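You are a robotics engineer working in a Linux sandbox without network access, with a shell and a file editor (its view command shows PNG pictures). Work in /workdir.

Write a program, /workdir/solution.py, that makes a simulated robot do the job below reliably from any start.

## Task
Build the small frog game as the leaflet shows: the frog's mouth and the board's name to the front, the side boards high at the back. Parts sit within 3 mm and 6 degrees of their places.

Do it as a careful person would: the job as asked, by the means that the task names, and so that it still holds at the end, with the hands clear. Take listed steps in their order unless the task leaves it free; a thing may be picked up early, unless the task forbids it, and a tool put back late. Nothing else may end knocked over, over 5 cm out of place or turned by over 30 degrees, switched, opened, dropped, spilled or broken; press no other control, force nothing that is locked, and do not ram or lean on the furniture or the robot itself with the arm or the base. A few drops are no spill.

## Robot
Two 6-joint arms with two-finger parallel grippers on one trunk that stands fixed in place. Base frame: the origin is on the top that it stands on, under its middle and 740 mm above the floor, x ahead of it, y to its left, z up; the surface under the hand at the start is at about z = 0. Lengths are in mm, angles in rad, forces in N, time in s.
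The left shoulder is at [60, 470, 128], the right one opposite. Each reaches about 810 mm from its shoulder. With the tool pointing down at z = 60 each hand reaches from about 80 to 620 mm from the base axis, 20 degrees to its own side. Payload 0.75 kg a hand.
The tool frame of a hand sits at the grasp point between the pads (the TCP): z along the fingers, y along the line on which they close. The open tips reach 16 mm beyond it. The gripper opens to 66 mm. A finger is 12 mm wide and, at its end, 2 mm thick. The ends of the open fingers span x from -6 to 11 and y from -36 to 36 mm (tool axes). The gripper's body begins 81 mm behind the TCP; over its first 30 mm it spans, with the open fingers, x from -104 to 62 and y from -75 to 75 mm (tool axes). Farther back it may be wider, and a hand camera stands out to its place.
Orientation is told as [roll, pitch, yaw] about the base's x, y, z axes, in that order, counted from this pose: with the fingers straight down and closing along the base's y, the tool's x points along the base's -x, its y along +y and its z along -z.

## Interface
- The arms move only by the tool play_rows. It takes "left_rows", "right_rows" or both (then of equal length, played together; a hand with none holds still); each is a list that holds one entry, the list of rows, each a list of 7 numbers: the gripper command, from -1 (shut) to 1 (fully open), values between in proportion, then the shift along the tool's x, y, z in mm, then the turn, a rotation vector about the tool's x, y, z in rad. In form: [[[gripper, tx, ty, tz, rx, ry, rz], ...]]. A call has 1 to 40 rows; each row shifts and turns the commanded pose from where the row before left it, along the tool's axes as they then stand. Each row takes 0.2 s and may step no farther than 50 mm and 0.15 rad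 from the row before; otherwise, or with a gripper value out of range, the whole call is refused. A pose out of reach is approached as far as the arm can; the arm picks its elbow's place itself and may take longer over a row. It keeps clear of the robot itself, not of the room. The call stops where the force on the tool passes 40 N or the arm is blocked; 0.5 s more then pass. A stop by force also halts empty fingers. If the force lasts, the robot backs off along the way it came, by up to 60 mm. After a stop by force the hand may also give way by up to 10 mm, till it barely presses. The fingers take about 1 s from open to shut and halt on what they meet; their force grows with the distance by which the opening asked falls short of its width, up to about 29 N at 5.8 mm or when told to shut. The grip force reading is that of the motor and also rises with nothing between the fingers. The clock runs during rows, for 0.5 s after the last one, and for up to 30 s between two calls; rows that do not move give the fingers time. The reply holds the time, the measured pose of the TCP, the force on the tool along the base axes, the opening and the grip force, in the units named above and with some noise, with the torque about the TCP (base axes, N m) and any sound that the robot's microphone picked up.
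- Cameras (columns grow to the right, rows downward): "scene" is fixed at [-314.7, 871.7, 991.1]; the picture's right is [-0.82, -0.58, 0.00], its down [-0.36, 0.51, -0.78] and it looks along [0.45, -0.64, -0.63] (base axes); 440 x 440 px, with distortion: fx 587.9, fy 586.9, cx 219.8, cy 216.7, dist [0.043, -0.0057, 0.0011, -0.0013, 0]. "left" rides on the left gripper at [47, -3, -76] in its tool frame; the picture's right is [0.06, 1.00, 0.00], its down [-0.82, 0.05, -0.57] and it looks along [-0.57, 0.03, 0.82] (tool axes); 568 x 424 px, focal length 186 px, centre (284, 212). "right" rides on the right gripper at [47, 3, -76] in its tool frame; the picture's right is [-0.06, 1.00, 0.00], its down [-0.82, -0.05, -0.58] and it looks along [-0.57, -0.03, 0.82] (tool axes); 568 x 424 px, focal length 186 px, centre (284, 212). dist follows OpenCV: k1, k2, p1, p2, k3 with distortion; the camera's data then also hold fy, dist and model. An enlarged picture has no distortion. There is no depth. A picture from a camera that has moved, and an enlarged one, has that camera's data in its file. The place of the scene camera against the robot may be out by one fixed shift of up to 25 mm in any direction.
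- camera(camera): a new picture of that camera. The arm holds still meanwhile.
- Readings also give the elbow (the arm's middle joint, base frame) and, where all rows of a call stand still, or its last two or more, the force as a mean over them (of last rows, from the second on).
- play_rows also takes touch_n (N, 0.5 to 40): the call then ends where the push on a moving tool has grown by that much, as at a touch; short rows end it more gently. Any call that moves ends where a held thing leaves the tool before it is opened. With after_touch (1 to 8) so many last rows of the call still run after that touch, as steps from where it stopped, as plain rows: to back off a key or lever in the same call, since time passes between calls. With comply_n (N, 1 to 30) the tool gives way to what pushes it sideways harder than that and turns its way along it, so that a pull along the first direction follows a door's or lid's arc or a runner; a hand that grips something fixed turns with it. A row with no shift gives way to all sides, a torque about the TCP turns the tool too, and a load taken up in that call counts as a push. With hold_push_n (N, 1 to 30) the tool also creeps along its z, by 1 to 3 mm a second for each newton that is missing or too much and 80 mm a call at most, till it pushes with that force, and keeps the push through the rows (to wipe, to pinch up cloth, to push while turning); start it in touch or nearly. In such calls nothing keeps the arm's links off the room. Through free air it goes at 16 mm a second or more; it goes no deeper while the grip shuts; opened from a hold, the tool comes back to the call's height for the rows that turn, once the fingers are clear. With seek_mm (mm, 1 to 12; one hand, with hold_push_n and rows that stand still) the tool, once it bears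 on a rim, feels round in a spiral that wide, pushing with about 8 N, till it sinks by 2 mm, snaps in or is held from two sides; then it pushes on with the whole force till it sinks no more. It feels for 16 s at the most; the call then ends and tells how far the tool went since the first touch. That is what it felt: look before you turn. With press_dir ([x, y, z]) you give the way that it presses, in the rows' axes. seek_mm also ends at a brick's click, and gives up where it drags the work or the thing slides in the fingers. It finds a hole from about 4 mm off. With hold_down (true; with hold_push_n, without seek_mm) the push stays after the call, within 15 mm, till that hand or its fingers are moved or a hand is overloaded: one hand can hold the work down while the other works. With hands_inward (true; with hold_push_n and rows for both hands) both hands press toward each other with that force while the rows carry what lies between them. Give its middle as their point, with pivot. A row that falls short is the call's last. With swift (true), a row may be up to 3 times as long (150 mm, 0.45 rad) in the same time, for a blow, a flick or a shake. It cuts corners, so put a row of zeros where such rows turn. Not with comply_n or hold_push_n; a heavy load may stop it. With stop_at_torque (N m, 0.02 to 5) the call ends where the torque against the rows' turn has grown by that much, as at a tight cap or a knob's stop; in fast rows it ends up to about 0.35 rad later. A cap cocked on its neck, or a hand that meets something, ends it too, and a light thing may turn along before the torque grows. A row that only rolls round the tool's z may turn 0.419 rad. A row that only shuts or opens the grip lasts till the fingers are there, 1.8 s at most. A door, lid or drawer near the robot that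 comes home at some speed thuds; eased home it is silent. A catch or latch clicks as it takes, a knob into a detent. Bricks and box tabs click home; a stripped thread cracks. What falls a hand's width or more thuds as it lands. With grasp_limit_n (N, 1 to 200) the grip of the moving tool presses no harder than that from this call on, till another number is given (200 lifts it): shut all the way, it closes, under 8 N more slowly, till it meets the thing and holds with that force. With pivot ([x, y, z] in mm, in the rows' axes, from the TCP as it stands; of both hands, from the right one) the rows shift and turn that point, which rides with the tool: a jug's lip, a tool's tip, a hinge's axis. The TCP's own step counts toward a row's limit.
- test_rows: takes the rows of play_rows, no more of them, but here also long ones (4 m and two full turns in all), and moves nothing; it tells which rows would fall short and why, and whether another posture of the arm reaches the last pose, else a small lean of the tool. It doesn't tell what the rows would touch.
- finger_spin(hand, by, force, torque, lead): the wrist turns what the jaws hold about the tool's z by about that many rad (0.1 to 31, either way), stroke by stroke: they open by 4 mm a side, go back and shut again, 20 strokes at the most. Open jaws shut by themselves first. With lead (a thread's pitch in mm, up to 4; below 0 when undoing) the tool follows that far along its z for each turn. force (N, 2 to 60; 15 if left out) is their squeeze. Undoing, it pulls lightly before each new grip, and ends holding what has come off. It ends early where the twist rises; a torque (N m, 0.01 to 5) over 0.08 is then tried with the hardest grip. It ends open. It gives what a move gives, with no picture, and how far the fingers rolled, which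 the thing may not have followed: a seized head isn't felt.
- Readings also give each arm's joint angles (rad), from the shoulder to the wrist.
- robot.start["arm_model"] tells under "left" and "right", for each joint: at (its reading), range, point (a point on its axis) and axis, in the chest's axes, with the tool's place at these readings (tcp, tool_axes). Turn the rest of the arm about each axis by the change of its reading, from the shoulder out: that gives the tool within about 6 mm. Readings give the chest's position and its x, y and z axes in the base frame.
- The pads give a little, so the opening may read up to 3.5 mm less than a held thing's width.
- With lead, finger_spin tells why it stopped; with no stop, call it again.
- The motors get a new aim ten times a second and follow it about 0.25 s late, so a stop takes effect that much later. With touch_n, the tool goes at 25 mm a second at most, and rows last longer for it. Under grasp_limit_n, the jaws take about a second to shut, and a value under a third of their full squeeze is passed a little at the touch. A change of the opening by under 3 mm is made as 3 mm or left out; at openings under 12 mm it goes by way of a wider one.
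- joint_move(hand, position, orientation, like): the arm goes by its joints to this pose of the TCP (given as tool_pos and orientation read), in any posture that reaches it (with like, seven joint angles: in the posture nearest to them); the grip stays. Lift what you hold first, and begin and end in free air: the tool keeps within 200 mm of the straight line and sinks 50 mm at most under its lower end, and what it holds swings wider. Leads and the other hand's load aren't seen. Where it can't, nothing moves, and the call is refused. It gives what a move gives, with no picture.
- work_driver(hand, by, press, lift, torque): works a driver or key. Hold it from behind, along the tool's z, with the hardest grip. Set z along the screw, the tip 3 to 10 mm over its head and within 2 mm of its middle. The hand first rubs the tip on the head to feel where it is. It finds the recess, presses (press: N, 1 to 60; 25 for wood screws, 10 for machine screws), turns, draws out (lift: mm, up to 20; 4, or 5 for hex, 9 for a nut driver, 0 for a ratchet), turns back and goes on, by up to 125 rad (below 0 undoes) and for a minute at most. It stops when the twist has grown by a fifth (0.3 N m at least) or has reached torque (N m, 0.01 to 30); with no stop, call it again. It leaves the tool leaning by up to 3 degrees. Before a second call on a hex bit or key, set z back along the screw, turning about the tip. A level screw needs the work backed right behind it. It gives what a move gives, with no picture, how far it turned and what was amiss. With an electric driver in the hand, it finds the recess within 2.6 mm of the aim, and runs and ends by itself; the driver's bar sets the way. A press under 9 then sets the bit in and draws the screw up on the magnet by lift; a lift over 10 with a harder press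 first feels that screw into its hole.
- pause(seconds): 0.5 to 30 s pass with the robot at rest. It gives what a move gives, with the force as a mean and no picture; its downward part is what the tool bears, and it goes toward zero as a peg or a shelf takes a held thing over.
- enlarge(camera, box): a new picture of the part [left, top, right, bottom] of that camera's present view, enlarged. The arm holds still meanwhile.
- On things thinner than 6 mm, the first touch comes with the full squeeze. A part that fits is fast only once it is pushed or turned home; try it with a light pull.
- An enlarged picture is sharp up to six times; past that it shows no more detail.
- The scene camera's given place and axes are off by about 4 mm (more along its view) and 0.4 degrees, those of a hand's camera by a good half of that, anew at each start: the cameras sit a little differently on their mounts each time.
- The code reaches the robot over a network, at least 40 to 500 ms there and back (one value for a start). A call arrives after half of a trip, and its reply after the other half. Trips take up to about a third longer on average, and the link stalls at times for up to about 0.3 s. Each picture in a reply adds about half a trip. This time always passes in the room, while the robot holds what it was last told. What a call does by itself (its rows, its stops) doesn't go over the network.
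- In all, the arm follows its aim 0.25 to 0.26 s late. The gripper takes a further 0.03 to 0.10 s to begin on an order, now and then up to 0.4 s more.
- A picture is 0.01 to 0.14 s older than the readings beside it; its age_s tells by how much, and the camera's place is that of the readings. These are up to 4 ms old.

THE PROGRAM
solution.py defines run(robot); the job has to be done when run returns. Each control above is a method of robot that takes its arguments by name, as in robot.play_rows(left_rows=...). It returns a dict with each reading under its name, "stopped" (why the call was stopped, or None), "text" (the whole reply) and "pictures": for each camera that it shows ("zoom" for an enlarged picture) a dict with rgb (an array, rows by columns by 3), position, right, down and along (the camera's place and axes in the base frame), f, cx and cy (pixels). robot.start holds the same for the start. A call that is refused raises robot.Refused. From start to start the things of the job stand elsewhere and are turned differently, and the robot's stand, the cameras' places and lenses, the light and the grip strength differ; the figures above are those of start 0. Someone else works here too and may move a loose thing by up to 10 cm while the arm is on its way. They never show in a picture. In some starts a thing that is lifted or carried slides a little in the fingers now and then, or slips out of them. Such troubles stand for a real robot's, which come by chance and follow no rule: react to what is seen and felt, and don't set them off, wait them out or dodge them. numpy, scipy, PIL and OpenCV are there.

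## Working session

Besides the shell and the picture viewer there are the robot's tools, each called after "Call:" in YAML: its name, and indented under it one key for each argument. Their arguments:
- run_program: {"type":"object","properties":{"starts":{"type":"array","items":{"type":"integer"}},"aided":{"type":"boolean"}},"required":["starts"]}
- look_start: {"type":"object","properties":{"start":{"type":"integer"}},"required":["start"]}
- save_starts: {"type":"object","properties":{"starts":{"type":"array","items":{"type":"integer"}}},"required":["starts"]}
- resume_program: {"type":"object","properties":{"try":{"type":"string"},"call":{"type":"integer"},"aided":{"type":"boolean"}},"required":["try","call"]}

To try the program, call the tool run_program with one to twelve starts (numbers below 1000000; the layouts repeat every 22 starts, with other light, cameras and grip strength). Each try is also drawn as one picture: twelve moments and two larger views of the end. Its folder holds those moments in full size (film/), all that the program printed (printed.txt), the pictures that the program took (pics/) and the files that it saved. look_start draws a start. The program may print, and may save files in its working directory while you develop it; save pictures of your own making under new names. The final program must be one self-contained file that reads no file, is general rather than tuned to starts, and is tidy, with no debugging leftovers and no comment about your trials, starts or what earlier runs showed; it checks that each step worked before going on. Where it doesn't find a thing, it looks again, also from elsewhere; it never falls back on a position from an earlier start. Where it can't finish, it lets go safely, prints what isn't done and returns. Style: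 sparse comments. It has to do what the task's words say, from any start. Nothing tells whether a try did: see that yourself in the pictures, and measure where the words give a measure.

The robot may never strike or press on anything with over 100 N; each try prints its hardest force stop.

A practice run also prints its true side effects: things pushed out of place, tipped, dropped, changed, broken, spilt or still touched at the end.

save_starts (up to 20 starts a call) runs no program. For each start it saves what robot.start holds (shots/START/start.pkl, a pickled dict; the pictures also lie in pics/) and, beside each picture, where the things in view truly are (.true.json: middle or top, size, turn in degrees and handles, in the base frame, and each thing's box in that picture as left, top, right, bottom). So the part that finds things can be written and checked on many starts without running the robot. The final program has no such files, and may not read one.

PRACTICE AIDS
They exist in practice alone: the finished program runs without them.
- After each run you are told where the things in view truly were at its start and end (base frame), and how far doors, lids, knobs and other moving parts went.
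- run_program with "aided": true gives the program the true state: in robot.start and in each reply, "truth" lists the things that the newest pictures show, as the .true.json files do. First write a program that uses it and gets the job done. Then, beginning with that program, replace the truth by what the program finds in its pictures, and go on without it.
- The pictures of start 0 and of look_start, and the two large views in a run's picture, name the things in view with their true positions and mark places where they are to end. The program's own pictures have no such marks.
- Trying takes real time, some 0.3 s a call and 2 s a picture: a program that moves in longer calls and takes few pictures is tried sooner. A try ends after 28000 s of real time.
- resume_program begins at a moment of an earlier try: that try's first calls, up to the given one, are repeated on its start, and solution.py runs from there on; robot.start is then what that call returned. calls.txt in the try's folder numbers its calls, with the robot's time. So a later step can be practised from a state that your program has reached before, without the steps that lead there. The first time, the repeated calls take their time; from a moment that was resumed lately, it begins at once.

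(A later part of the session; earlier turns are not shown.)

```bash
cd /workdir && cat src/f_plan.py src/g_sight.py
```

```text
# ---------------------------------------------------------------- planning

APPROACH, HOVER = 70.0, 30.0
AIM = turn(-7 * DEG * EY) @ EZ
WAY_COST = np.array([1.0, 1.0, 1.0, 0.5, 0.5, 0.35])
LOOKS = np.array([turn(EZ * a) @ turn(EY * tilt * DEG) @ turn(EZ * (roll - a)) @ DOWN
                  for tilt, n in ((0, 1), (14, 6), (28, 12), (42, 18), (56, 24), (68, 24))
                  for a in np.arange(n) * 2 * np.pi / n for roll in np.arange(16) * np.pi / 8])


class Thing:
    """Something in the room; it may ride on a carrier, which is an arm or the box."""

    def __init__(self, kind, T=None, carrier=None):
        self.kind, self.seat, self.width = kind, None, 0
        self.put(T, carrier)

    def put(self, T, carrier=None):
        self.carrier = carrier
        self.local = T if carrier is None else inverse(carrier.T) @ T

    @property
    def T(self):
        return self.local if self.carrier is None else self.carrier.T @ self.local

    @property
    def hold(self):
        return Route(0, self.carrier, Grasp(inverse(self.local), self.width, self.width + 12))


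class Route:
    """An arm's grasp and the pose that it takes the part to: a seat, a stop on the way, or the taker's hand."""

    def __init__(self, cost, arm, grasp, goal=None, seat=None, taker=None):
        self.cost, self.arm, self.grasp, self.goal, self.seat, self.taker = cost, arm, grasp, goal, seat, taker


def cheapest(routes):
    return min((r for r in routes if r and r.cost < np.inf), key=lambda r: r.cost, default=None)


class Planner:
    """Knows where things are, and finds grasps, stops on the way, viewpoints and free paths."""

    def __init__(self, robot):
        self.arms = [Arm(robot, "left"), Arm(robot, "right")]
        self.box = Calibration(self.arms)
        self.fixed = [(POLE, np.eye(4))] + [(FOOT, flat(*arm.shoulder[:2])) for arm in self.arms]
        self.body = Room(self.fixed)
        self.things = [Thing(kind) for kind, seats in STEPS for _ in seats] + [Thing(BOX, self.box.T, self.box)]
        self.unseen, self.failures = [], []

    def partner(self, arm):
        return self.arms[arm is self.arms[0]]

    def nearest(self, point):
        return min(self.arms, key=lambda arm: np.linalg.norm(point - arm.shoulder))

    def load(self, arm):
        return next((t for t in self.things if t.carrier is arm), None)

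    def known(self, *skip):
        return [t for t in self.things if t.local is not None and t not in skip]

    def room(self, *skip, extra=()):
        sides = [(BEYOND, flat(0, y)) for y in (0, -1780)]
        return Room([*self.fixed, *sides, *((t.kind.bulk, t.T) for t in self.known(*skip)), *self.unseen, *extra])

    @staticmethod
    def clearance(arm, room, T, width, cargo=None):
        """cargo: a shape and its pose in the tool's frame."""
        (gripper, _), (_, fore), (_, upper) = arm.bodies(T, width)
        least = room.clearance(LINK, fore, room.clearance(gripper, T))
        least = min(least, LINK.distance(apply(inverse(upper) @ T, gripper.skin)).min() - 10)
        if cargo:
            shape, C = cargo[0], T @ cargo[1]
            own = LINK.distance(apply(inverse(upper) @ C, shape.skin)).min()
            least = min(own, room.clearance(shape, C, least))
        return least

    def strain(self, arm, room, T, opening, rise, strict=True):
        """How awkward it is to come to the tool pose T, and to rise from it; infinite if it can't be done."""
        if T[2, 2] > -0.6:
            return np.inf
        poses = [T, shifted(T, rise * EZ), backed(T, APPROACH), backed(T, APPROACH / 2)]
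        slack = min(arm.slack(P) for P in poses[:3])
        if slack < (0.17 if strict else 0.03):
            return np.inf
        least = 30
        for P in poses:
            least = min(least, self.clearance(arm, room, P, opening))
            if least < (3 if strict else 0.5):
                return np.inf
        grazing = max((T @ arm.mount)[2, 2] + 0.7, 0)
        cramped = 50 - self.body.clearance(hand(FULL_OPEN), T, 50, table=False)
        failed = sum(each is arm and near(T, F, 20, 0.2) for each, F in self.failures)
        return (8 * max(0.5 - slack, 0) + 0.15 * max(12 - least, 0) + 6 * (1 + T[2, 2]) + 8 * grazing
                + 0.1 * cramped + 6 * failed)

    def holds(self, kind, T, room, rise, strict, release=False):
        """The arms and grasps that can hold a part of this kind at T."""
        routes = [Route(g.cost + self.strain(arm, room, T @ g.T, g.width + 12 if release else g.opening, rise, strict),
                        arm, g, T) for arm in self.arms for g in kind.grasps]
        return sorted((r for r in routes if r.cost < np.inf), key=lambda r: r.cost)

    def onward(self, part, seats, holds, strict=True):
        """The best way on from one of these holds: to a seat, else to where another grasp can take over."""
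        kind, room = part.kind, self.room(part)
        goals = [(self.box.T @ seat @ flat(0, 0, 0, 2 * np.pi * k / kind.turns), seat)
                 for seat in seats for k in range(kind.turns)]
        rise = kind.depth + HOVER
        routes = [Route(h.cost + self.strain(h.arm, room, goal @ h.grasp.T, h.grasp.width + 12, rise, strict),
                        h.arm, h.grasp, goal, seat) for h in holds for goal, seat in goals]
        best = cheapest(routes)
        if not holds or best and best.cost < 16:
            return best
        takers = sorted((r for goal, _ in goals for r in self.holds(kind, goal, room, rise, strict, True)), key=lambda r: r.cost)
        return cheapest([best, (self.handover if kind in BOARDS else self.stopover)(part, room, holds, takers, strict)])

    def next_move(self, kind, seats):
        """A loose part and its route to one of these seats, the seat farthest from the parts first."""
        parts = [t for t in self.known() if t.kind is kind and t.seat is None]
        held = {t: [t.hold] for t in parts if t.carrier in self.arms}
        shoulder = self.nearest(np.mean([t.T[:3, 3] for t in parts], axis=0)).shoulder
        for strict in (False,) if held else (True, False):
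            holds = held or {t: self.holds(kind, t.T, self.room(t), 30, strict) for t in parts}
            for seat in sorted(seats, key=lambda seat: -np.linalg.norm((self.box.T @ seat)[:3, 3] - shoulder)):
                moves = [(route, t) for t in holds if (route := self.onward(t, [seat], holds[t], strict))]
                if moves:
                    return min(moves, key=lambda move: move[0].cost)
        raise Trouble(f"no way to bring the {kind.name} to its seat")

    def stops(self, part, room):
        """Free poses on the box's top and on the table where the part can stand, those between the arms first."""
        base = part.kind.bulk.corners[part.kind.bulk.corners[:, 2] < 0.1]
        box = self.box.T
        spots = [apply(box, (x, y, 0)) for x in np.arange(-138, 139, 23) for y in np.arange(-112, 113, 22.4)]
        spots += [np.array([x, y, 0.0]) for x in range(90, 500, 50) for y in range(-400, 401, 50)]
        for spot in sorted(spots, key=lambda p: np.hypot(0.3 * (p[0] - 170), p[1])):
            for yaw in np.arange(12 // part.kind.turns) * np.pi / 6:
                T = flat(*spot, yaw)
                feet = apply(inverse(box) @ T, base)[:, :2]
                if spot[2] and ((np.abs(feet) > (152, 127)).any()
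                                or np.linalg.norm(feet[:, None] - HOLES, axis=2).min() < 21):
                    continue
                if room.clearance(part.kind.bulk, shifted(T, 9 * EZ)) > 8:
                    yield [T @ flat(0, 0, 0, 2 * np.pi * k / part.kind.turns) for k in range(part.kind.turns)]

    def stopover(self, part, room, holds, takers, strict):
        routes = []
        for poses in itertools.islice(self.stops(part, room), 400 if holds and takers else 0):
            bring = cheapest(Route(h.cost + self.strain(h.arm, room, T @ h.grasp.T, h.grasp.width + 12, HOVER, strict),
                                   h.arm, h.grasp, T) for h in holds[:8] for T in poses)
            if bring:
                bring.cost += 10 + min(t.cost + self.strain(t.arm, room, T @ t.grasp.T, t.grasp.opening, 30, strict)
                                       for t in takers[:8] for T in poses)
            if bring and bring.cost < np.inf:
                routes.append(bring)
                if len(routes) > 12:
                    break
        return cheapest(routes)

    def handover(self, part, room, holds, takers, strict):
        places = [flat(x, y, z, s * yaw * DEG) for z in (200, 240) for x in (200, 260, 320) for y in (-60, 0, 60)
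                  for yaw in (90, 60, 120) for s in (1, -1)]
        places = [T for T in places if room.clearance(part.kind.bulk, T) > 25]
        pairs = [(h, t) for h in holds for t in takers if h.arm is not t.arm]
        routes = []

        @functools.cache
        def strains(route):
            return np.array([self.strain(route.arm, room, T @ route.grasp.T, 30, 0, strict) for T in places])

        for h, t in sorted(pairs, key=lambda p: p[0].cost + p[1].cost):
            apart = min(Room([(hand(30), backed(h.grasp.T, a))]).clearance(hand(30), backed(t.grasp.T, b), table=False)
                        for a, b in ((0, 0), (0, APPROACH), (APPROACH, 0)))
            if apart < (25 if strict else 18):
                continue
            for T, cost in zip(places, strains(h) + strains(t)):
                if cost < np.inf and self.clearance(t.arm, Room(h.arm.bodies(T @ h.grasp.T, 30)), T @ t.grasp.T, 30) > 18:
                    routes.append(Route(10 + h.cost + t.cost + cost, h.arm, h.grasp, T, taker=t))
            if len(routes) > 20:
                break
        return cheapest(routes)

    def viewpoint(self, arm, target, distance, wish, subject=None):
        """A free tool pose whose camera has the target in plain sight ahead; wish gives each orientation's cost."""
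        partner = self.partner(arm)
        room = self.room(extra=partner.bodies())
        blockers = [(t.kind.bulk, t.T) for t in self.known(subject)] + partner.bodies()[1:]
        now, choices = arm.q, []
        for R, scale in itertools.product(LOOKS, (1, 1.25)):
            T = pose(R, target - R @ (arm.mount[:3, 3] + AIM * distance * scale))
            slack = arm.slack(T)
            if slack > 0.12:
                effort = np.abs(joints(arm.shoulder, T) - now) @ WAY_COST
                choices.append((wish(R) + 0.1 * effort + scale + max(0.4 - slack, 0), T))
        for _, T in sorted(choices, key=lambda c: c[0]):
            eye = apply(T, arm.mount[:3, 3])
            if not any(shape.hides(apply(inverse(W), [target]), apply(inverse(W), eye), 0)[0] for shape, W in blockers):
                if self.clearance(arm, room, T, FULL_OPEN) > 28:
                    return T
        return None

    def path(self, arm, goal):
        """Tool poses along straight lines in joint space, round the obstacles by way of raised poses."""
        load, shoulder = self.load(arm), arm.shoulder
        cargo = load and (load.kind.bulk, load.local)
        width = max(arm.width, arm.opening)
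        room = self.room(load, extra=self.partner(arm).bodies())
        ends = [arm.T, goal]
        leeway = [self.clearance(arm, room, T, width, cargo) - 1.5 for T in ends]
        nodes = [joints(shoulder, T) for T in ends]
        for T in ends:
            inward = unit((shoulder - T[:3, 3]) * (1, 1, 0))
            for up, pull in itertools.product((0, 40, 90, 150, 220), (0, 70, 160, -90)):
                q = joints(shoulder, shifted(T, up * EZ + pull * inward))
                nodes += [np.clip(q, JOINT_LOW + 0.1, JOINT_HIGH - 0.1)] if up or pull else []
        nodes += [np.array([swing, lift, 1.5, 0, 1.6, roll]) for swing in np.linspace(nodes[0][0], nodes[1][0], 3)
                  for lift in (-0.45, 0) for roll in np.linspace(nodes[0][5], nodes[1][5], 3)]
        nodes = np.array(nodes)

        def stretch(i, j, pace):
            change = nodes[j] - nodes[i]
            length = np.linalg.norm(np.diff([forward(shoulder, nodes[i] + change * t)[:3, 3]
                                             for t in (0, 0.5, 1)], axis=0), axis=1).sum()
            n = int(max(length / pace, np.abs(change).max() * 290 / pace)) + 1
            return [forward(shoulder, nodes[i] + change * t) for t in eased(n)]

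        def free(T, wish):
            margin = min(wish, *(gap + wish / 72 * np.linalg.norm(T[:3, 3] - end[:3, 3]) for gap, end in zip(leeway, ends)))
            return self.clearance(arm, room, T, width, cargo) > margin

        for wish in (28, 18, 11, 6)[not load:]:
            cost = np.abs(nodes[:, None] - nodes) @ WAY_COST + 0.25
            cost[:, [i for i in range(2, len(nodes)) if not free(forward(shoulder, nodes[i]), wish)]] = 0
            passed = set()
            for _ in range(150):
                before = dijkstra(cost, indices=0, return_predecessors=True)[1]
                if before[1] < 0:
                    break
                legs = [(before[1], 1)]
                while legs[0][0]:
                    legs.insert(0, (before[legs[0][0]], legs[0][0]))
                for leg in legs:
                    if leg not in passed and not all(free(T, wish) for T in stretch(*leg, wish)):
                        cost[leg] = 0
                        break
                    passed.add(leg)
                else:
                    return [T for leg in legs for T in stretch(*leg, 24 if load else 32)]
        raise Trouble(f"no free way for the {arm.side} arm")

# ---------------------------------------------------------------- sighting

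STANDING = spread(30, 30, 1.5, 0.012, 0.012, 0.3)
FALLEN = spread(30, 30, 4, 0.15, 0.15, 0.3)
SEATED = spread(4, 4, 5, 0.08, 0.08, 0.1)
HELD = spread(8, 1.5, 8, 0.025, 0.12, 0.025)
HALF_TURN = flat(0, 0, 0, np.pi)


def resting(T):
    """The doubt about a part that rests at T, in its own axes."""
    into = adjoint(pose(T[:3, :3].T))
    return into @ (STANDING if lean_of(T) < 0.03 else FALLEN) @ into.T


def shows_face(view, T):
    return abs(unit(apply(inverse(T), view.T[:3, 3]) - (0, 0, 50))[1]) > 0.17


def lettered(view, T, others):
    """The name board's pose, turned round if need be so that the lettering is on its -y face; None if unseen."""
    eye = apply(inverse(T), view.T[:3, 3])
    face = apply(T, block(np.arange(-90, 91, 3), [3.5 * np.sign(eye[1])], np.arange(40, 80, 2)))
    face = face[view.sees(face, others)]
    if len(face) < 400 or not shows_face(view, T):
        return None
    redness = sample(view.hues, view.project(face)[None])[0, :, 1]
    gold = np.mean((redness > np.percentile(redness, 25) + 0.25) & (redness < 0.3)) > 0.15
    return T if gold == (eye[1] < 0) else T @ HALF_TURN


class Watcher(Planner):
    """Moves the cameras about and measures the poses of things that are roughly known."""

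    def travel(self, arm, goal):
        arm.follow(self.path(arm, goal))
        self.box.leave(arm)
        if np.linalg.norm(difference(arm.T, goal)[:3]) > 25:
            raise Trouble(f"the {arm.side} arm fell short")

    def rest(self, arm):
        if np.linalg.norm(difference(arm.T, arm.home)[:3]) > 30:
            self.travel(arm, arm.home)

    def blockers(self, subject, arm, margin=0):
        """What may hide the subject from this arm's camera, or from any other, with the margin to give it."""
        things = [(t.kind.bulk, t.T, margin + (t.kind not in (BOX, HOLDER))) for t in self.known(subject)]
        for each in self.arms:
            bodies = each.bodies()
            things += [(*bodies[0], 1)] if each is arm else [(shape, T, margin + 3) for shape, T in bodies]
        return things + [(shape, T, margin + 3) for shape, T in self.fixed]

    def sight_box(self, arm):
        """Measures the box against the arm; returns the picture, or None if the box isn't where it was."""
        view, doubt, T = arm.look(), self.box.doubt(arm), self.box.T
        sigma = np.sqrt(np.diag(doubt))
        guesses = [T]
        if sigma[3:].max() > 0.012:
            guesses = [pivoted(shifted(T, dz * EZ), turn(view.T[:3, 2] * a), view.T[:3, 3])
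                       for a in (0, 0.04, -0.04, 0.08, -0.08) for dz in (0, 8, -8)]
        others = self.blockers(next(t for t in self.things if t.kind is BOX), arm)
        fit = search([view], BOX.shape, guesses, 9 * doubt + spread(2, 2, 2, 0.015, 0.015, 0.015), [others],
                     min(8 + 3 * sigma[:3].max(), 65), keep=4 if len(guesses) == 1 else 8, grain=1.5)
        if fit.share < 0.55 or fit.count < 30:
            return None
        seen = inverse(view.T) @ fit.T
        if not self.box.update(arm, seen, fit.cov):
            self.box.put_box(T)
            if not self.box.update(arm, seen, fit.cov):
                return None
        return View(view.rgb, view.f, view.centre, arm.T @ arm.lens())

    def sight(self, arms, part, rounds, doubt, reach):
        """The best fit from these rounds of guesses; a good one ends the search."""
        shape, best = part.kind.shape, Fit(part.T)
        views = [arm.look_at(apply(part.T, shape.corners), reach + 12).of_kind(part.kind) for arm in arms]
        others = [self.blockers(part, arm) for arm in arms]
        for guesses in rounds:
            fit = search(views, shape, guesses, doubt, others, reach, keep=4 if len(guesses) < 9 else 9)
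            best = max(best, fit, key=lambda f: f.merit)
            if best.share > (0.8 if part.kind in BOARDS else 0.68):
                break
        if best.count < 20 or views[0].fill(part.kind, best.T, others[0]) < 0.15:
            return Fit(part.T)
        if part.kind is NAME and best.share > 0.6 and (T := lettered(views[0], best.T, others[0])) is not None:
            best.T = T
        return best

    def sight_standing(self, arm, part):
        rounds = [[pivoted(part.T, turn(EZ * a), part.T[:3, 3]) for a in turns]
                  for turns in ((0, 0.12, -0.12), (0.25, -0.25, 0.4, -0.4))]
        fit = self.sight([arm], part, rounds, resting(part.T), 16)
        if fit.share > 0.55:
            part.put(fit.T, part.carrier)
        return fit.share > 0.55

    def sight_held(self, watcher, part):
        """Measures the part in the hand; it may have slid between the fingers, or turned about their line."""
        holder, board = part.carrier, part.kind in BOARDS
        pitch = np.clip(4 / part.kind.shape.radius, 0.03, 0.1)
        turns = sorted(pitch * np.arange(-int(0.85 / pitch), int(0.85 / pitch) + 1), key=abs)
        down = holder.T[:3, :3] @ unit(holder.T[2, :3] * (-1, 0, -1))
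        rounds = [[shifted(holder.T @ pose(turn(EY * a)) @ part.local, down * slide) for slide in slides for a in turns]
                  for slides in ((0,), (10, 20, 30, -10))]
        rounds += [[T @ HALF_TURN for T in rounds[0]]] if part.kind is SIDE else []
        into = adjoint(inverse(part.local))
        fit = self.sight(list(dict.fromkeys([watcher, holder])), part, rounds, into @ HELD @ into.T, 25 if board else 18)
        seen = fit.share > (0.6 if board else 0.5)
        if seen:
            part.put(fit.T, holder)
        return seen

    def face(self, arm, board):
        """Takes the arm's camera to where it sees a board's face, from above the box if it can."""
        T = board.T
        inward = T[:3, 1] * np.sign(T[:3, 1] @ (self.box.T - T)[:3, 3])

        def wish(R):
            across = R @ AIM @ inward
            return 6 * abs(abs(across) - 0.8) + 0.5 * (across > 0) + 3 * (1 - abs(R[:, 1] @ T[:3, 0]))

        goal = self.viewpoint(arm, apply(T, (0, 0, 25)), 270, wish, board)
        if goal is None:
            raise Trouble("no view of the board")
        self.travel(arm, goal)

    def calibrate(self, arm):
        """Sights the box from several sides and with the hand rolled, to learn the arm's errors."""
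        side, sightings = np.sign(arm.shoulder[1]), []
        for roll, tilt, distance in ((0.9, 0, 250), (2.2, 0.2, 200), (-0.5, 0.35, 200), (1.2, 0.6, 230)):
            outward = unit((self.box.T[:3, 3] - arm.shoulder) * (1, 1, 0))
            wish = turn(np.cross(outward, EZ) * tilt) @ turn(-EZ * side * roll) @ DOWN
            target = self.box.T[:3, 3] - 30 * outward
            goal = self.viewpoint(arm, target + 2 * EZ, distance,
                                  lambda R: 3 - np.trace(wish.T @ R) + 4 * max((R @ arm.mount[:3, 2])[2] + 0.7, 0))
            if goal is not None:
                self.travel(arm, goal)
                if view := self.sight_box(arm):
                    sightings.append((view, self.blockers(None, arm)))
        self.rest(arm)
        if len(sightings) < 2:
            raise Trouble(f"the {arm.side} camera doesn't make out the box")
        return sightings
```

```bash
cd /workdir && cat src/h_survey.py src/i_work.py
```

```text
# ------------------------------------------------------------------ survey

SPOTS = block(range(0, 700, 60), range(-540, 541, 60), (20,))
TILE = [142, 0, 426, 212]
LOW_THINGS = Shape([block((-100, 900), (-700, 700), (0, 125))], spacing=200)
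FAR_THINGS = Shape([block((520, 900), (-330, 330), (0, 280))], spacing=200)


def sweep(view, others, kind, xs, ys, z, yaws, doubt):
    guesses = [flat(x, y, z, yaw) for x in xs for y in ys for yaw in yaws]
    return search([view], kind.shape, guesses, doubt, [others], 36, keep=12, grain=3)


class Surveyor(Watcher):
    """Finds things whose places aren't known."""

    def __init__(self, robot):
        super().__init__(robot)
        self.lost, self.vain_scans, self.falls = None, 0, False

    def lose(self, part):
        self.lost, self.falls = part.T[:3, 3], True
        part.local = part.carrier = part.seat = None

    def floor(self, points):
        """The height of what lies under these points: the box's top or the table."""
        return BOX_TOP * (np.abs(apply(inverse(self.box.T), points)[..., :2]) < (160, 135)).all(axis=-1)

    def missing(self, kind=None):
        return [t for t in self.things if t.local is None and kind in (None, t.kind)]

    def overlook(self, arm, target, distance, wish, subject=None):
        if self.load(arm):
            return False
        partner = self.partner(arm)
        if np.linalg.norm((partner.T[:3, 3] - target)[:2]) < 400:
            self.rest(partner)
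        goal = self.viewpoint(arm, np.array(target, float), distance, wish, subject)
        if goal is not None:
            self.travel(arm, goal)
        return goal is not None

    def find_box(self):
        for x, arm in itertools.product((260, 380, 180), self.arms):
            if self.overlook(arm, (x, 0, 90), 340, lambda R: 3 * (1 + R[2, 2]) + R[0, 0]):
                view, others, doubt = arm.look(), [(*arm.bodies()[0], 1)], spread(60, 60, 15, 0.05, 0.05, 0.2)
                T = sweep(view, others, BOX, range(160, 461, 60), range(-120, 181, 60), BOX_TOP,
                          np.arange(48) * np.pi / 24, doubt).T
                fit = search([view], BOX.shape, [T, T @ HALF_TURN], doubt, [others], 15, grain=1.5)
                if fit.share > 0.6 and fit.count > 250:
                    self.box.put_box(fit.T)
                    if self.sight_box(arm):
                        return
        raise Trouble("the box isn't found")

    def find_leaflet(self, views, others):
        doubt, fits = spread(60, 60, 1, 0.003, 0.003, 0.2), []
        rough = [view.coarse(np.array([600, 0, 100]), 3) for view in views]
        for view, hiding in zip(views, others):
            T = sweep(view, hiding, LEAFLET, range(520, 761, 60), range(-120, 241, 60), 0,
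                      np.arange(-120, -59, 7.5) * DEG, doubt).T
            fits.append(refine(rough, LEAFLET.shape, T, doubt, others, (8, 6, 4, 3, 2), T))
        fit = max(fits, key=lambda f: f.merit, default=Fit(None))
        if fit.share > 0.5:
            self.things.append(Thing(LEAFLET, fit.T))
            self.unseen.pop()

    def survey(self):
        self.unseen = [(LOW_THINGS, np.eye(4)), (FAR_THINGS, np.eye(4))]
        for arm in self.arms:
            self.rest(arm)
        self.find_box()
        self.find_leaflet(*zip(*(sighting for arm in self.arms for sighting in self.calibrate(arm))))
        self.lost = self.box.T[:3, 3]

    def patches(self, view, others, tint, size):
        """The pixels round which this tint gathers where no known thing is, the strongest first."""
        box = self.box.T
        cover = view.silhouette(MARKS, box)
        for shape, T, _ in others:
            outline = cv2.dilate(view.silhouette(shape, T), np.ones((9, 9)))
            cover |= outline & ~cv2.erode(view.silhouette(BOX.shape, box), np.ones((7, 7))) if shape is BOX.bulk else outline
        like = cv2.resize(view.likeness(tint) * (cover == 0), None, fx=0.25, fy=0.25, interpolation=cv2.INTER_AREA)
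        like = cv2.GaussianBlur(like, (0, 0), size * view.f / view.T[2, 3] / 4, borderType=cv2.BORDER_CONSTANT)
        peaks = np.argwhere((like >= cv2.dilate(like, np.ones((7, 7)))) & (like > 0.14))
        return [p[::-1] * 4 + 1.5 for p in sorted(peaks, key=lambda p: -like[tuple(p)])[:8]]

    def identify(self, view, others, kind, pixel):
        """The best fit of a part round this pixel, on the box's top or on the table."""
        fits, board = [], kind in BOARDS
        for rest in kind.rests if self.falls or self.vain_scans else kind.rests[:1]:
            upright, middle = rest is kind.rests[0], apply(rest, kind.shape.middle)
            floor = self.floor(view.onto(pixel, BOX_TOP + middle[2])) or 6 * (board and upright)
            x, y, _ = view.onto(pixel, floor + middle[2])
            if not (-70 < x < 760 and abs(y) < 580):
                continue
            yaws = np.arange(0, 360 / (kind.turns if upright else 1), 7.5 if board else 15) * DEG
            guesses = [flat(x, y, floor, yaw) @ shifted(rest, dx * EX - middle * (1, 1, 0))
                       for yaw in yaws for dx in ((0, 60, -60) if board else (0,))]
            fits.append(search([view.of_kind(kind)], kind.shape, guesses, resting(rest), [others],
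                               40 if board else 20, keep=15 if board else 8, grain=1.5 if board else 0.7))
        return max(fits, key=lambda f: f.merit, default=Fit(np.eye(4)))

    def admit(self, view, others, kind, fit):
        """Takes a fit for a missing part if it's good, in full view and in a free place."""
        T, holders = fit.T, [t for t in self.things if t.kind is HOLDER]
        upper = kind.shape.skin[apply(T, kind.shape.skin)[:, 2] >= apply(T, kind.shape.middle)[2]]
        if (not self.missing(kind) or fit.share < (0.8 if kind in BOARDS else 0.66) or fit.count < 100
                or view.fill(kind, T, others) < 0.45 or view.sees(apply(T, upper), others).mean() < 0.9):
            return False
        if Room([(t.kind.bulk, t.T) for t in self.known(*holders)]).clearance(kind.shape, T, table=False) < -4:
            return False
        T = lettered(view, T, others) if kind is NAME else T
        if T is None or kind is SIDE and not shows_face(view, T):
            return False
        self.missing(kind)[0].put(T, self.box if apply(T, kind.shape.middle)[2] > BOX_TOP else None)
        if kind in BOARDS and lean_of(T) < 0.1 and T[2, 3] < 20:
            self.things.append(Thing(HOLDER, flat(T[0, 3], T[1, 3], 0, yaw_of(T))))
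        return True

    def discover(self, arm, view):
        """Finds the missing parts in a picture; returns the poses of what is worth a closer look."""
        for part in self.known():
            if part.kind.tint and part.seat is None and part.carrier not in self.arms:
                others = self.blockers(part, arm)
                if view.sees(apply(part.T, part.kind.bulk.skin), others).mean() > 0.7 and view.fill(part.kind, part.T, others) < 0.15:
                    part.local = part.carrier = None
        leads = []
        for kinds in ([SIDE], [FROG, NAME], [POST, WHEEL], [STAND, BRIDGE]):
            tried = []
            while any(self.missing(kind) for kind in kinds):
                others = self.blockers(None, arm)
                fresh = [p for p in self.patches(view, others, kinds[0].tint, 14)
                         if all(np.linalg.norm(p - q) > 18 for q in tried)]
                if not fresh or len(tried) > 10:
                    break
                tried.append(fresh[0])
                fits = [(self.identify(view, others, kind, fresh[0]), kind) for kind in kinds
                        if kind is not NAME or self.missing(NAME)]
                fit, kind = max(fits, key=lambda f: f[0].merit * view.fill(f[1], f[0].T, others) ** 0.5)
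                if not self.admit(view, others, kind, fit) and fit.count > 40 and (
                        fit.share * view.fill(kind, fit.T, others) > (0.2 if self.vain_scans else 0.27)):
                    leads.append((fit.merit, kind, fit.T))
        return leads

    def close_look(self, kind, T, slant, subject=None):
        """Takes a camera over a part, tilted about the part's x; returns the arm, or None."""
        target = apply(T, kind.shape.middle)
        along = unit(T[:3, 0] * (1, 1, 0)) if abs(T[2, 0]) < 0.9 else EX
        sight = turn(along * slant) @ -EZ

        def wish(R):
            return 12 * (1 - R @ AIM @ sight) + 3 * (kind in BOARDS) * (1 - abs(R[:, 1] @ along))

        for arm in sorted(self.arms, key=lambda arm: np.linalg.norm(target - arm.shoulder)):
            if self.overlook(arm, target, 280 if kind in BOARDS else 200, wish, subject):
                return arm
        return None

    def scan(self):
        """Looks over the table, outward from where something was lost, till nothing is missing."""
        sight = unit(np.array([(0, 0, -1), (0.3, 0.15, -1), (-0.2, -0.3, -1)][self.vain_scans % 3]))
        todo = SPOTS[np.argsort(np.linalg.norm((SPOTS - self.lost)[:, :2], axis=1))]
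        todo = todo[Room(self.fixed + [(t.kind.bulk, t.T) for t in self.known() if t.kind is LEAFLET]).distance(todo) > 15]
        todo[:, 2] += self.floor(todo)
        leads, followed = [], []

        def visits(kind, T):
            return sum(k is kind and near(T, F, 35, np.pi) for k, F in followed)

        while self.missing():
            leads = [(merit, kind, T) for merit, kind, T in leads if self.missing(kind) and visits(kind, T) < 2
                     and not any(near(T, t.T, 22, np.pi) for t in self.known() if t.kind.tint)]
            if leads and len(followed) < 20:
                leads.sort(key=lambda lead: lead[0])
                _, kind, T = leads.pop()
                arm = self.close_look(kind, T, 0.35 * (-1) ** len(followed))
                followed.append((kind, T))
            elif len(todo):
                spot, todo = todo[0], todo[1:]
                arm = self.nearest(spot)
                arm = arm if self.overlook(arm, spot, 300, lambda R: 6 * (1 - R @ AIM @ sight)) else None
            else:
                self.lost, self.vain_scans = None, self.vain_scans + 1
                raise Trouble("not found: " + ", ".join(t.kind.name for t in self.missing()))
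            if arm:
                view = arm.look(TILE)
                leads += self.discover(arm, view)
                todo = todo[~view.sees(todo, self.blockers(None, arm, 4), border=40)]
        self.lost = None

# -------------------------------------------------------------------- work

PATIENCE = 14


def holding(arm, width):
    return 0.35 * width < arm.width < width + 4


class Builder(Surveyor):
    """Takes the parts to their seats."""

    def __init__(self, robot):
        super().__init__(robot)
        self.surveyed, self.box_lost, self.aim, self.inspected = False, False, None, []

    def take(self, arm, part, grasp):
        T = part.T @ grasp.T
        if not arm.reaches(T):
            raise Trouble(f"the {part.kind.name} is too near the robot for that grasp")
        before = backed(T, 45)
        arm.line(before)
        arm.settle(before, 2, tries=3)
        arm.follow(line(before, T, 6))
        if arm.settle(T, 1.5, tries=2) > 6:
            raise Trouble(f"the hand doesn't get round the {part.kind.name}")
        off = difference(arm.T, T) * (1, 0, 1, 0, 1, 0)
        arm.grip(0)
        if not holding(arm, grasp.width):
            self.let_go(arm, grasp.opening)
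            raise Trouble(f"the {part.kind.name} was missed")
        part.carrier, part.local, part.width = arm, step(off) @ inverse(grasp.T), grasp.width

    def let_go(self, arm, opening):
        arm.relax()
        arm.grip(min(opening, FULL_OPEN))
        arm.friction.unsettle(0.005)
        arm.line(backed(arm.T, APPROACH), 8)

    def pick(self, part, route):
        arm, grasp, planned = route.arm, route.grasp, part.T
        self.aim = arm, planned @ grasp.T
        self.rest(self.partner(arm))
        arm.opening = grasp.opening
        self.travel(arm, backed(planned @ grasp.T, APPROACH))
        if part.carrier is self.box:
            self.sight_box(arm)
        if not self.sight_standing(arm, part):
            self.lose(part)
            raise Trouble(f"the {part.kind.name} isn't where it was")
        room = self.room(part)
        if not near(part.T, planned, 25, 0.3) or self.strain(arm, room, part.T @ grasp.T, grasp.opening, 30, False) == np.inf:
            raise Trouble(f"the {part.kind.name} has moved")
        self.take(arm, part, grasp)
        arm.friction.unsettle(0.008)
        rise = next((h for h in (80, 55) if self.strain(arm, room, arm.T, part.width, h, False) < np.inf), 30)
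        arm.line(shifted(arm.T, rise * EZ), 8)

    def hand_over(self, board, route):
        giver, taker, grasp = route.arm, route.taker.arm, route.taker.grasp
        self.aim = giver, route.goal @ inverse(board.local)
        self.rest(taker)
        self.travel(*self.aim)
        self.face(taker, board)
        if not self.sight_held(taker, board):
            raise Trouble("the board isn't seen in the hand")
        T = board.T @ grasp.T
        if (self.strain(taker, self.room(board), T, grasp.opening, 0, False) == np.inf
                or min(self.clearance(taker, Room(giver.bodies()), backed(T, d), 30) for d in (0, APPROACH)) < 12):
            raise Trouble("the board has shifted in the hand")
        self.aim = taker, T
        taker.opening = grasp.opening
        self.travel(taker, backed(T, APPROACH))
        self.take(taker, board, grasp)
        self.let_go(giver, grasp.opening)
        self.rest(giver)

    def lower(self, arm, part, goal, depth):
        """Lowers the part onto its goal, circling lightly where it catches; tells whether it went all the way."""
        centre, lever = np.zeros(2), 4 * max(part.kind.ends[1, 0], 60)

        def tool(height, x=0.0, y=0.0, yaw=0.0):
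            return goal @ flat(centre[0] + x, centre[1] + y, height, yaw) @ inverse(part.local)

        arm.follow(line(arm.T, tool(depth + 3), 4))
        arm.settle(tool(depth + 3), 1, apply(part.local, part.kind.ends), tries=2)
        last, radii = depth + 3, [3, 4, 5, 6, 7, 5, 8]
        for stage in [*np.arange(depth - 7, 1, -12), -4]:
            arm.follow(line(tool(last), tool(stage), 3), free=False)
            while (off := difference(goal, part.T))[2] > max(stage, 0) + (2.5 if last > depth else 4):
                if not radii:
                    return False
                centre -= 0.6 * np.clip(off[:2], -3, 3)
                angles = np.arange(1, 25) * np.pi / 4
                arm.follow([tool(max(stage, off[2] - 8), r * np.cos(a), r * np.sin(a), r * np.sin(0.6 * a) / lever)
                            for a, r in zip(angles, radii.pop(0) * np.sin(angles / 6))], free=False)
            last = stage
        return True

    def place(self, part, route):
        arm, kind, seating = route.arm, part.kind, route.seat is not None
        depth = kind.depth * seating
        seat = inverse(self.box.T) @ route.goal
        on_box = route.goal[2, 3] > BOX_TOP - 1

        def hover(height):
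            return shifted(self.box.T @ seat, height * EZ) @ inverse(part.local)

        self.aim = arm, hover(0)
        watcher = self.partner(arm) if kind in BOARDS else arm
        self.rest(self.partner(arm))
        self.travel(arm, hover(depth + HOVER))
        self.box.nudge_box()
        if watcher is not arm:
            self.face(watcher, part)
            self.sight_box(watcher)
        for looks in range(4):
            if on_box and not self.sight_box(arm):
                self.box_lost = True
                raise Trouble("the box isn't where it was")
            if not self.sight_held(watcher, part) and seating:
                raise Trouble(f"the {kind.name} isn't seen in the hand")
            if looks and near(arm.T, hover(depth + 10), 9, 0.05):
                break
            if not near(arm.T, hover(depth + 10), 70, 0.15) or self.strain(
                    arm, self.room(part), hover(0), part.width + 12, depth + 10, False) == np.inf:
                self.aim = None
                raise Trouble(f"the {kind.name} has shifted in the hand")
            arm.settle(hover(depth + 10), 2, tries=2)
        if not arm.reaches(hover(0)):
            raise Trouble("that place is too near the robot")
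        try:
            down = self.lower(arm, part, self.box.T @ seat, depth)
        except Stopped:
            down = False
        if not down:
            arm.follow(line(arm.T, shifted(arm.T, (hover(depth + 10) - arm.T)[2, 3] * EZ), 5), free=False)
            raise Trouble(f"the {kind.name} won't go in")
        part.put(self.box.T @ seat, self.box if on_box else None)
        part.seat = route.seat
        self.let_go(arm, part.width + 12)
        if seating:
            self.inspect(part, watcher)

    def inspect(self, part, arm=None):
        """Looks, from up to three sides, whether the part sits on its seat; one that doesn't is loose again."""
        rounds = [[part.T], [shifted(part.T, z * EZ) for z in np.arange(4, part.kind.depth + 4, 6)]]
        fits = []
        for slant in (None, 0.4, -0.4)[arm is None:]:
            arm = arm if slant is None else self.close_look(part.kind, part.T, slant, part)
            if arm and self.sight_box(arm):
                fits.append(self.sight([arm], part, rounds, SEATED, 12))
                if fits[-1].share > 0.45 and near(fits[-1].T, part.T, 2.6, 5 * DEG):
                    return
        if len(fits) > 1:
            fit = max(fits, key=lambda f: f.merit)
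            if fit.share > 0.55:
                part.put(fit.T, self.box)
                part.seat = None
            else:
                self.lose(part)
            raise Trouble(f"the {part.kind.name} doesn't sit right")

    def free_seats(self):
        steps = [(kind, [s for s in seats if not any(t.seat is s for t in self.things)]) for kind, seats in STEPS]
        return [(kind, seats) for kind, seats in steps if seats]

    def advance(self):
        """Does the next thing that is due; tells whether the job is done."""
        due, unchecked = self.free_seats(), [t for t in self.things if t.seat is not None and t not in self.inspected]
        if not self.surveyed:
            self.survey()
            self.surveyed = True
        elif self.box_lost:
            self.find_box()
            self.box_lost = False
        elif self.lost is not None:
            self.scan()
        elif due:
            held = [t.kind for t in self.things if t.carrier in self.arms]
            kind, seats = next((d for d in due if d[0] in held), due[0])
            if not any(t.kind is kind and t.seat is None for t in self.known()):
                self.lost = self.box.T[:3, 3]
                return False
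            self.unseen = [item for item in self.unseen if item[0] is not LOW_THINGS]
            route, part = self.next_move(kind, seats)
            if part.carrier not in self.arms:
                self.pick(part, route)
            (self.hand_over if route.taker else self.place)(part, route)
        else:
            for part in unchecked:
                self.inspect(part)
                self.inspected.append(part)
            for arm in self.arms:
                self.rest(arm)
            return True
        return False

    def recover(self):
        """Notes what has left a hand, and draws an empty hand back from what it's close to."""
        for arm in self.arms:
            part = self.load(arm)
            arm.relax()
            if part and not holding(arm, part.width):
                print(f"the {part.kind.name} has slipped out of the hand")
                self.lose(part)
            if not self.load(arm):
                arm.grip(FULL_OPEN if part else max(arm.opening, min(arm.width + 12, FULL_OPEN)))
                if self.clearance(arm, self.room(), arm.T, arm.width) < 12 and arm.slack(backed(arm.T, 55)) > 0:
                    arm.line(backed(arm.T, 55), 8)

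    def put_down(self, arm):
        part = self.load(arm)
        if part:
            room = self.room(part)
            T = next(T for poses in self.stops(part, room) for T in poses
                     if self.strain(arm, room, T @ inverse(part.local), part.width + 12, HOVER, False) < np.inf)
            self.travel(arm, shifted(T @ inverse(part.local), HOVER * EZ))
            self.lower(arm, part, T, 0)
            part.put(T)
            self.let_go(arm, part.width + 12)
        self.rest(arm)

    def attempt(self, action, *arguments):
        self.aim = None
        try:
            return action(*arguments)
        except (Trouble, StopIteration, self.arms[0].robot.Refused) as trouble:
            print(trouble)
            self.failures += [self.aim] if self.aim else []
            if action != self.recover:
                self.attempt(self.recover)
            return False

    def build(self):
        most, tries = 0, 0
        while tries < PATIENCE:
            if self.attempt(self.advance):
                print("the frog game is built")
                return
            seated = sum(t.seat is not None for t in self.things)
            most, tries = max(most, seated), 0 if seated > most else tries + 1
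        for arm in self.arms:
            self.attempt(self.put_down, arm)
        print("not in place:", ", ".join(f"{len(seats)} x {kind.name}" for kind, seats in self.free_seats()) or "unchecked")


def run(robot):
    Builder(robot).build()
```

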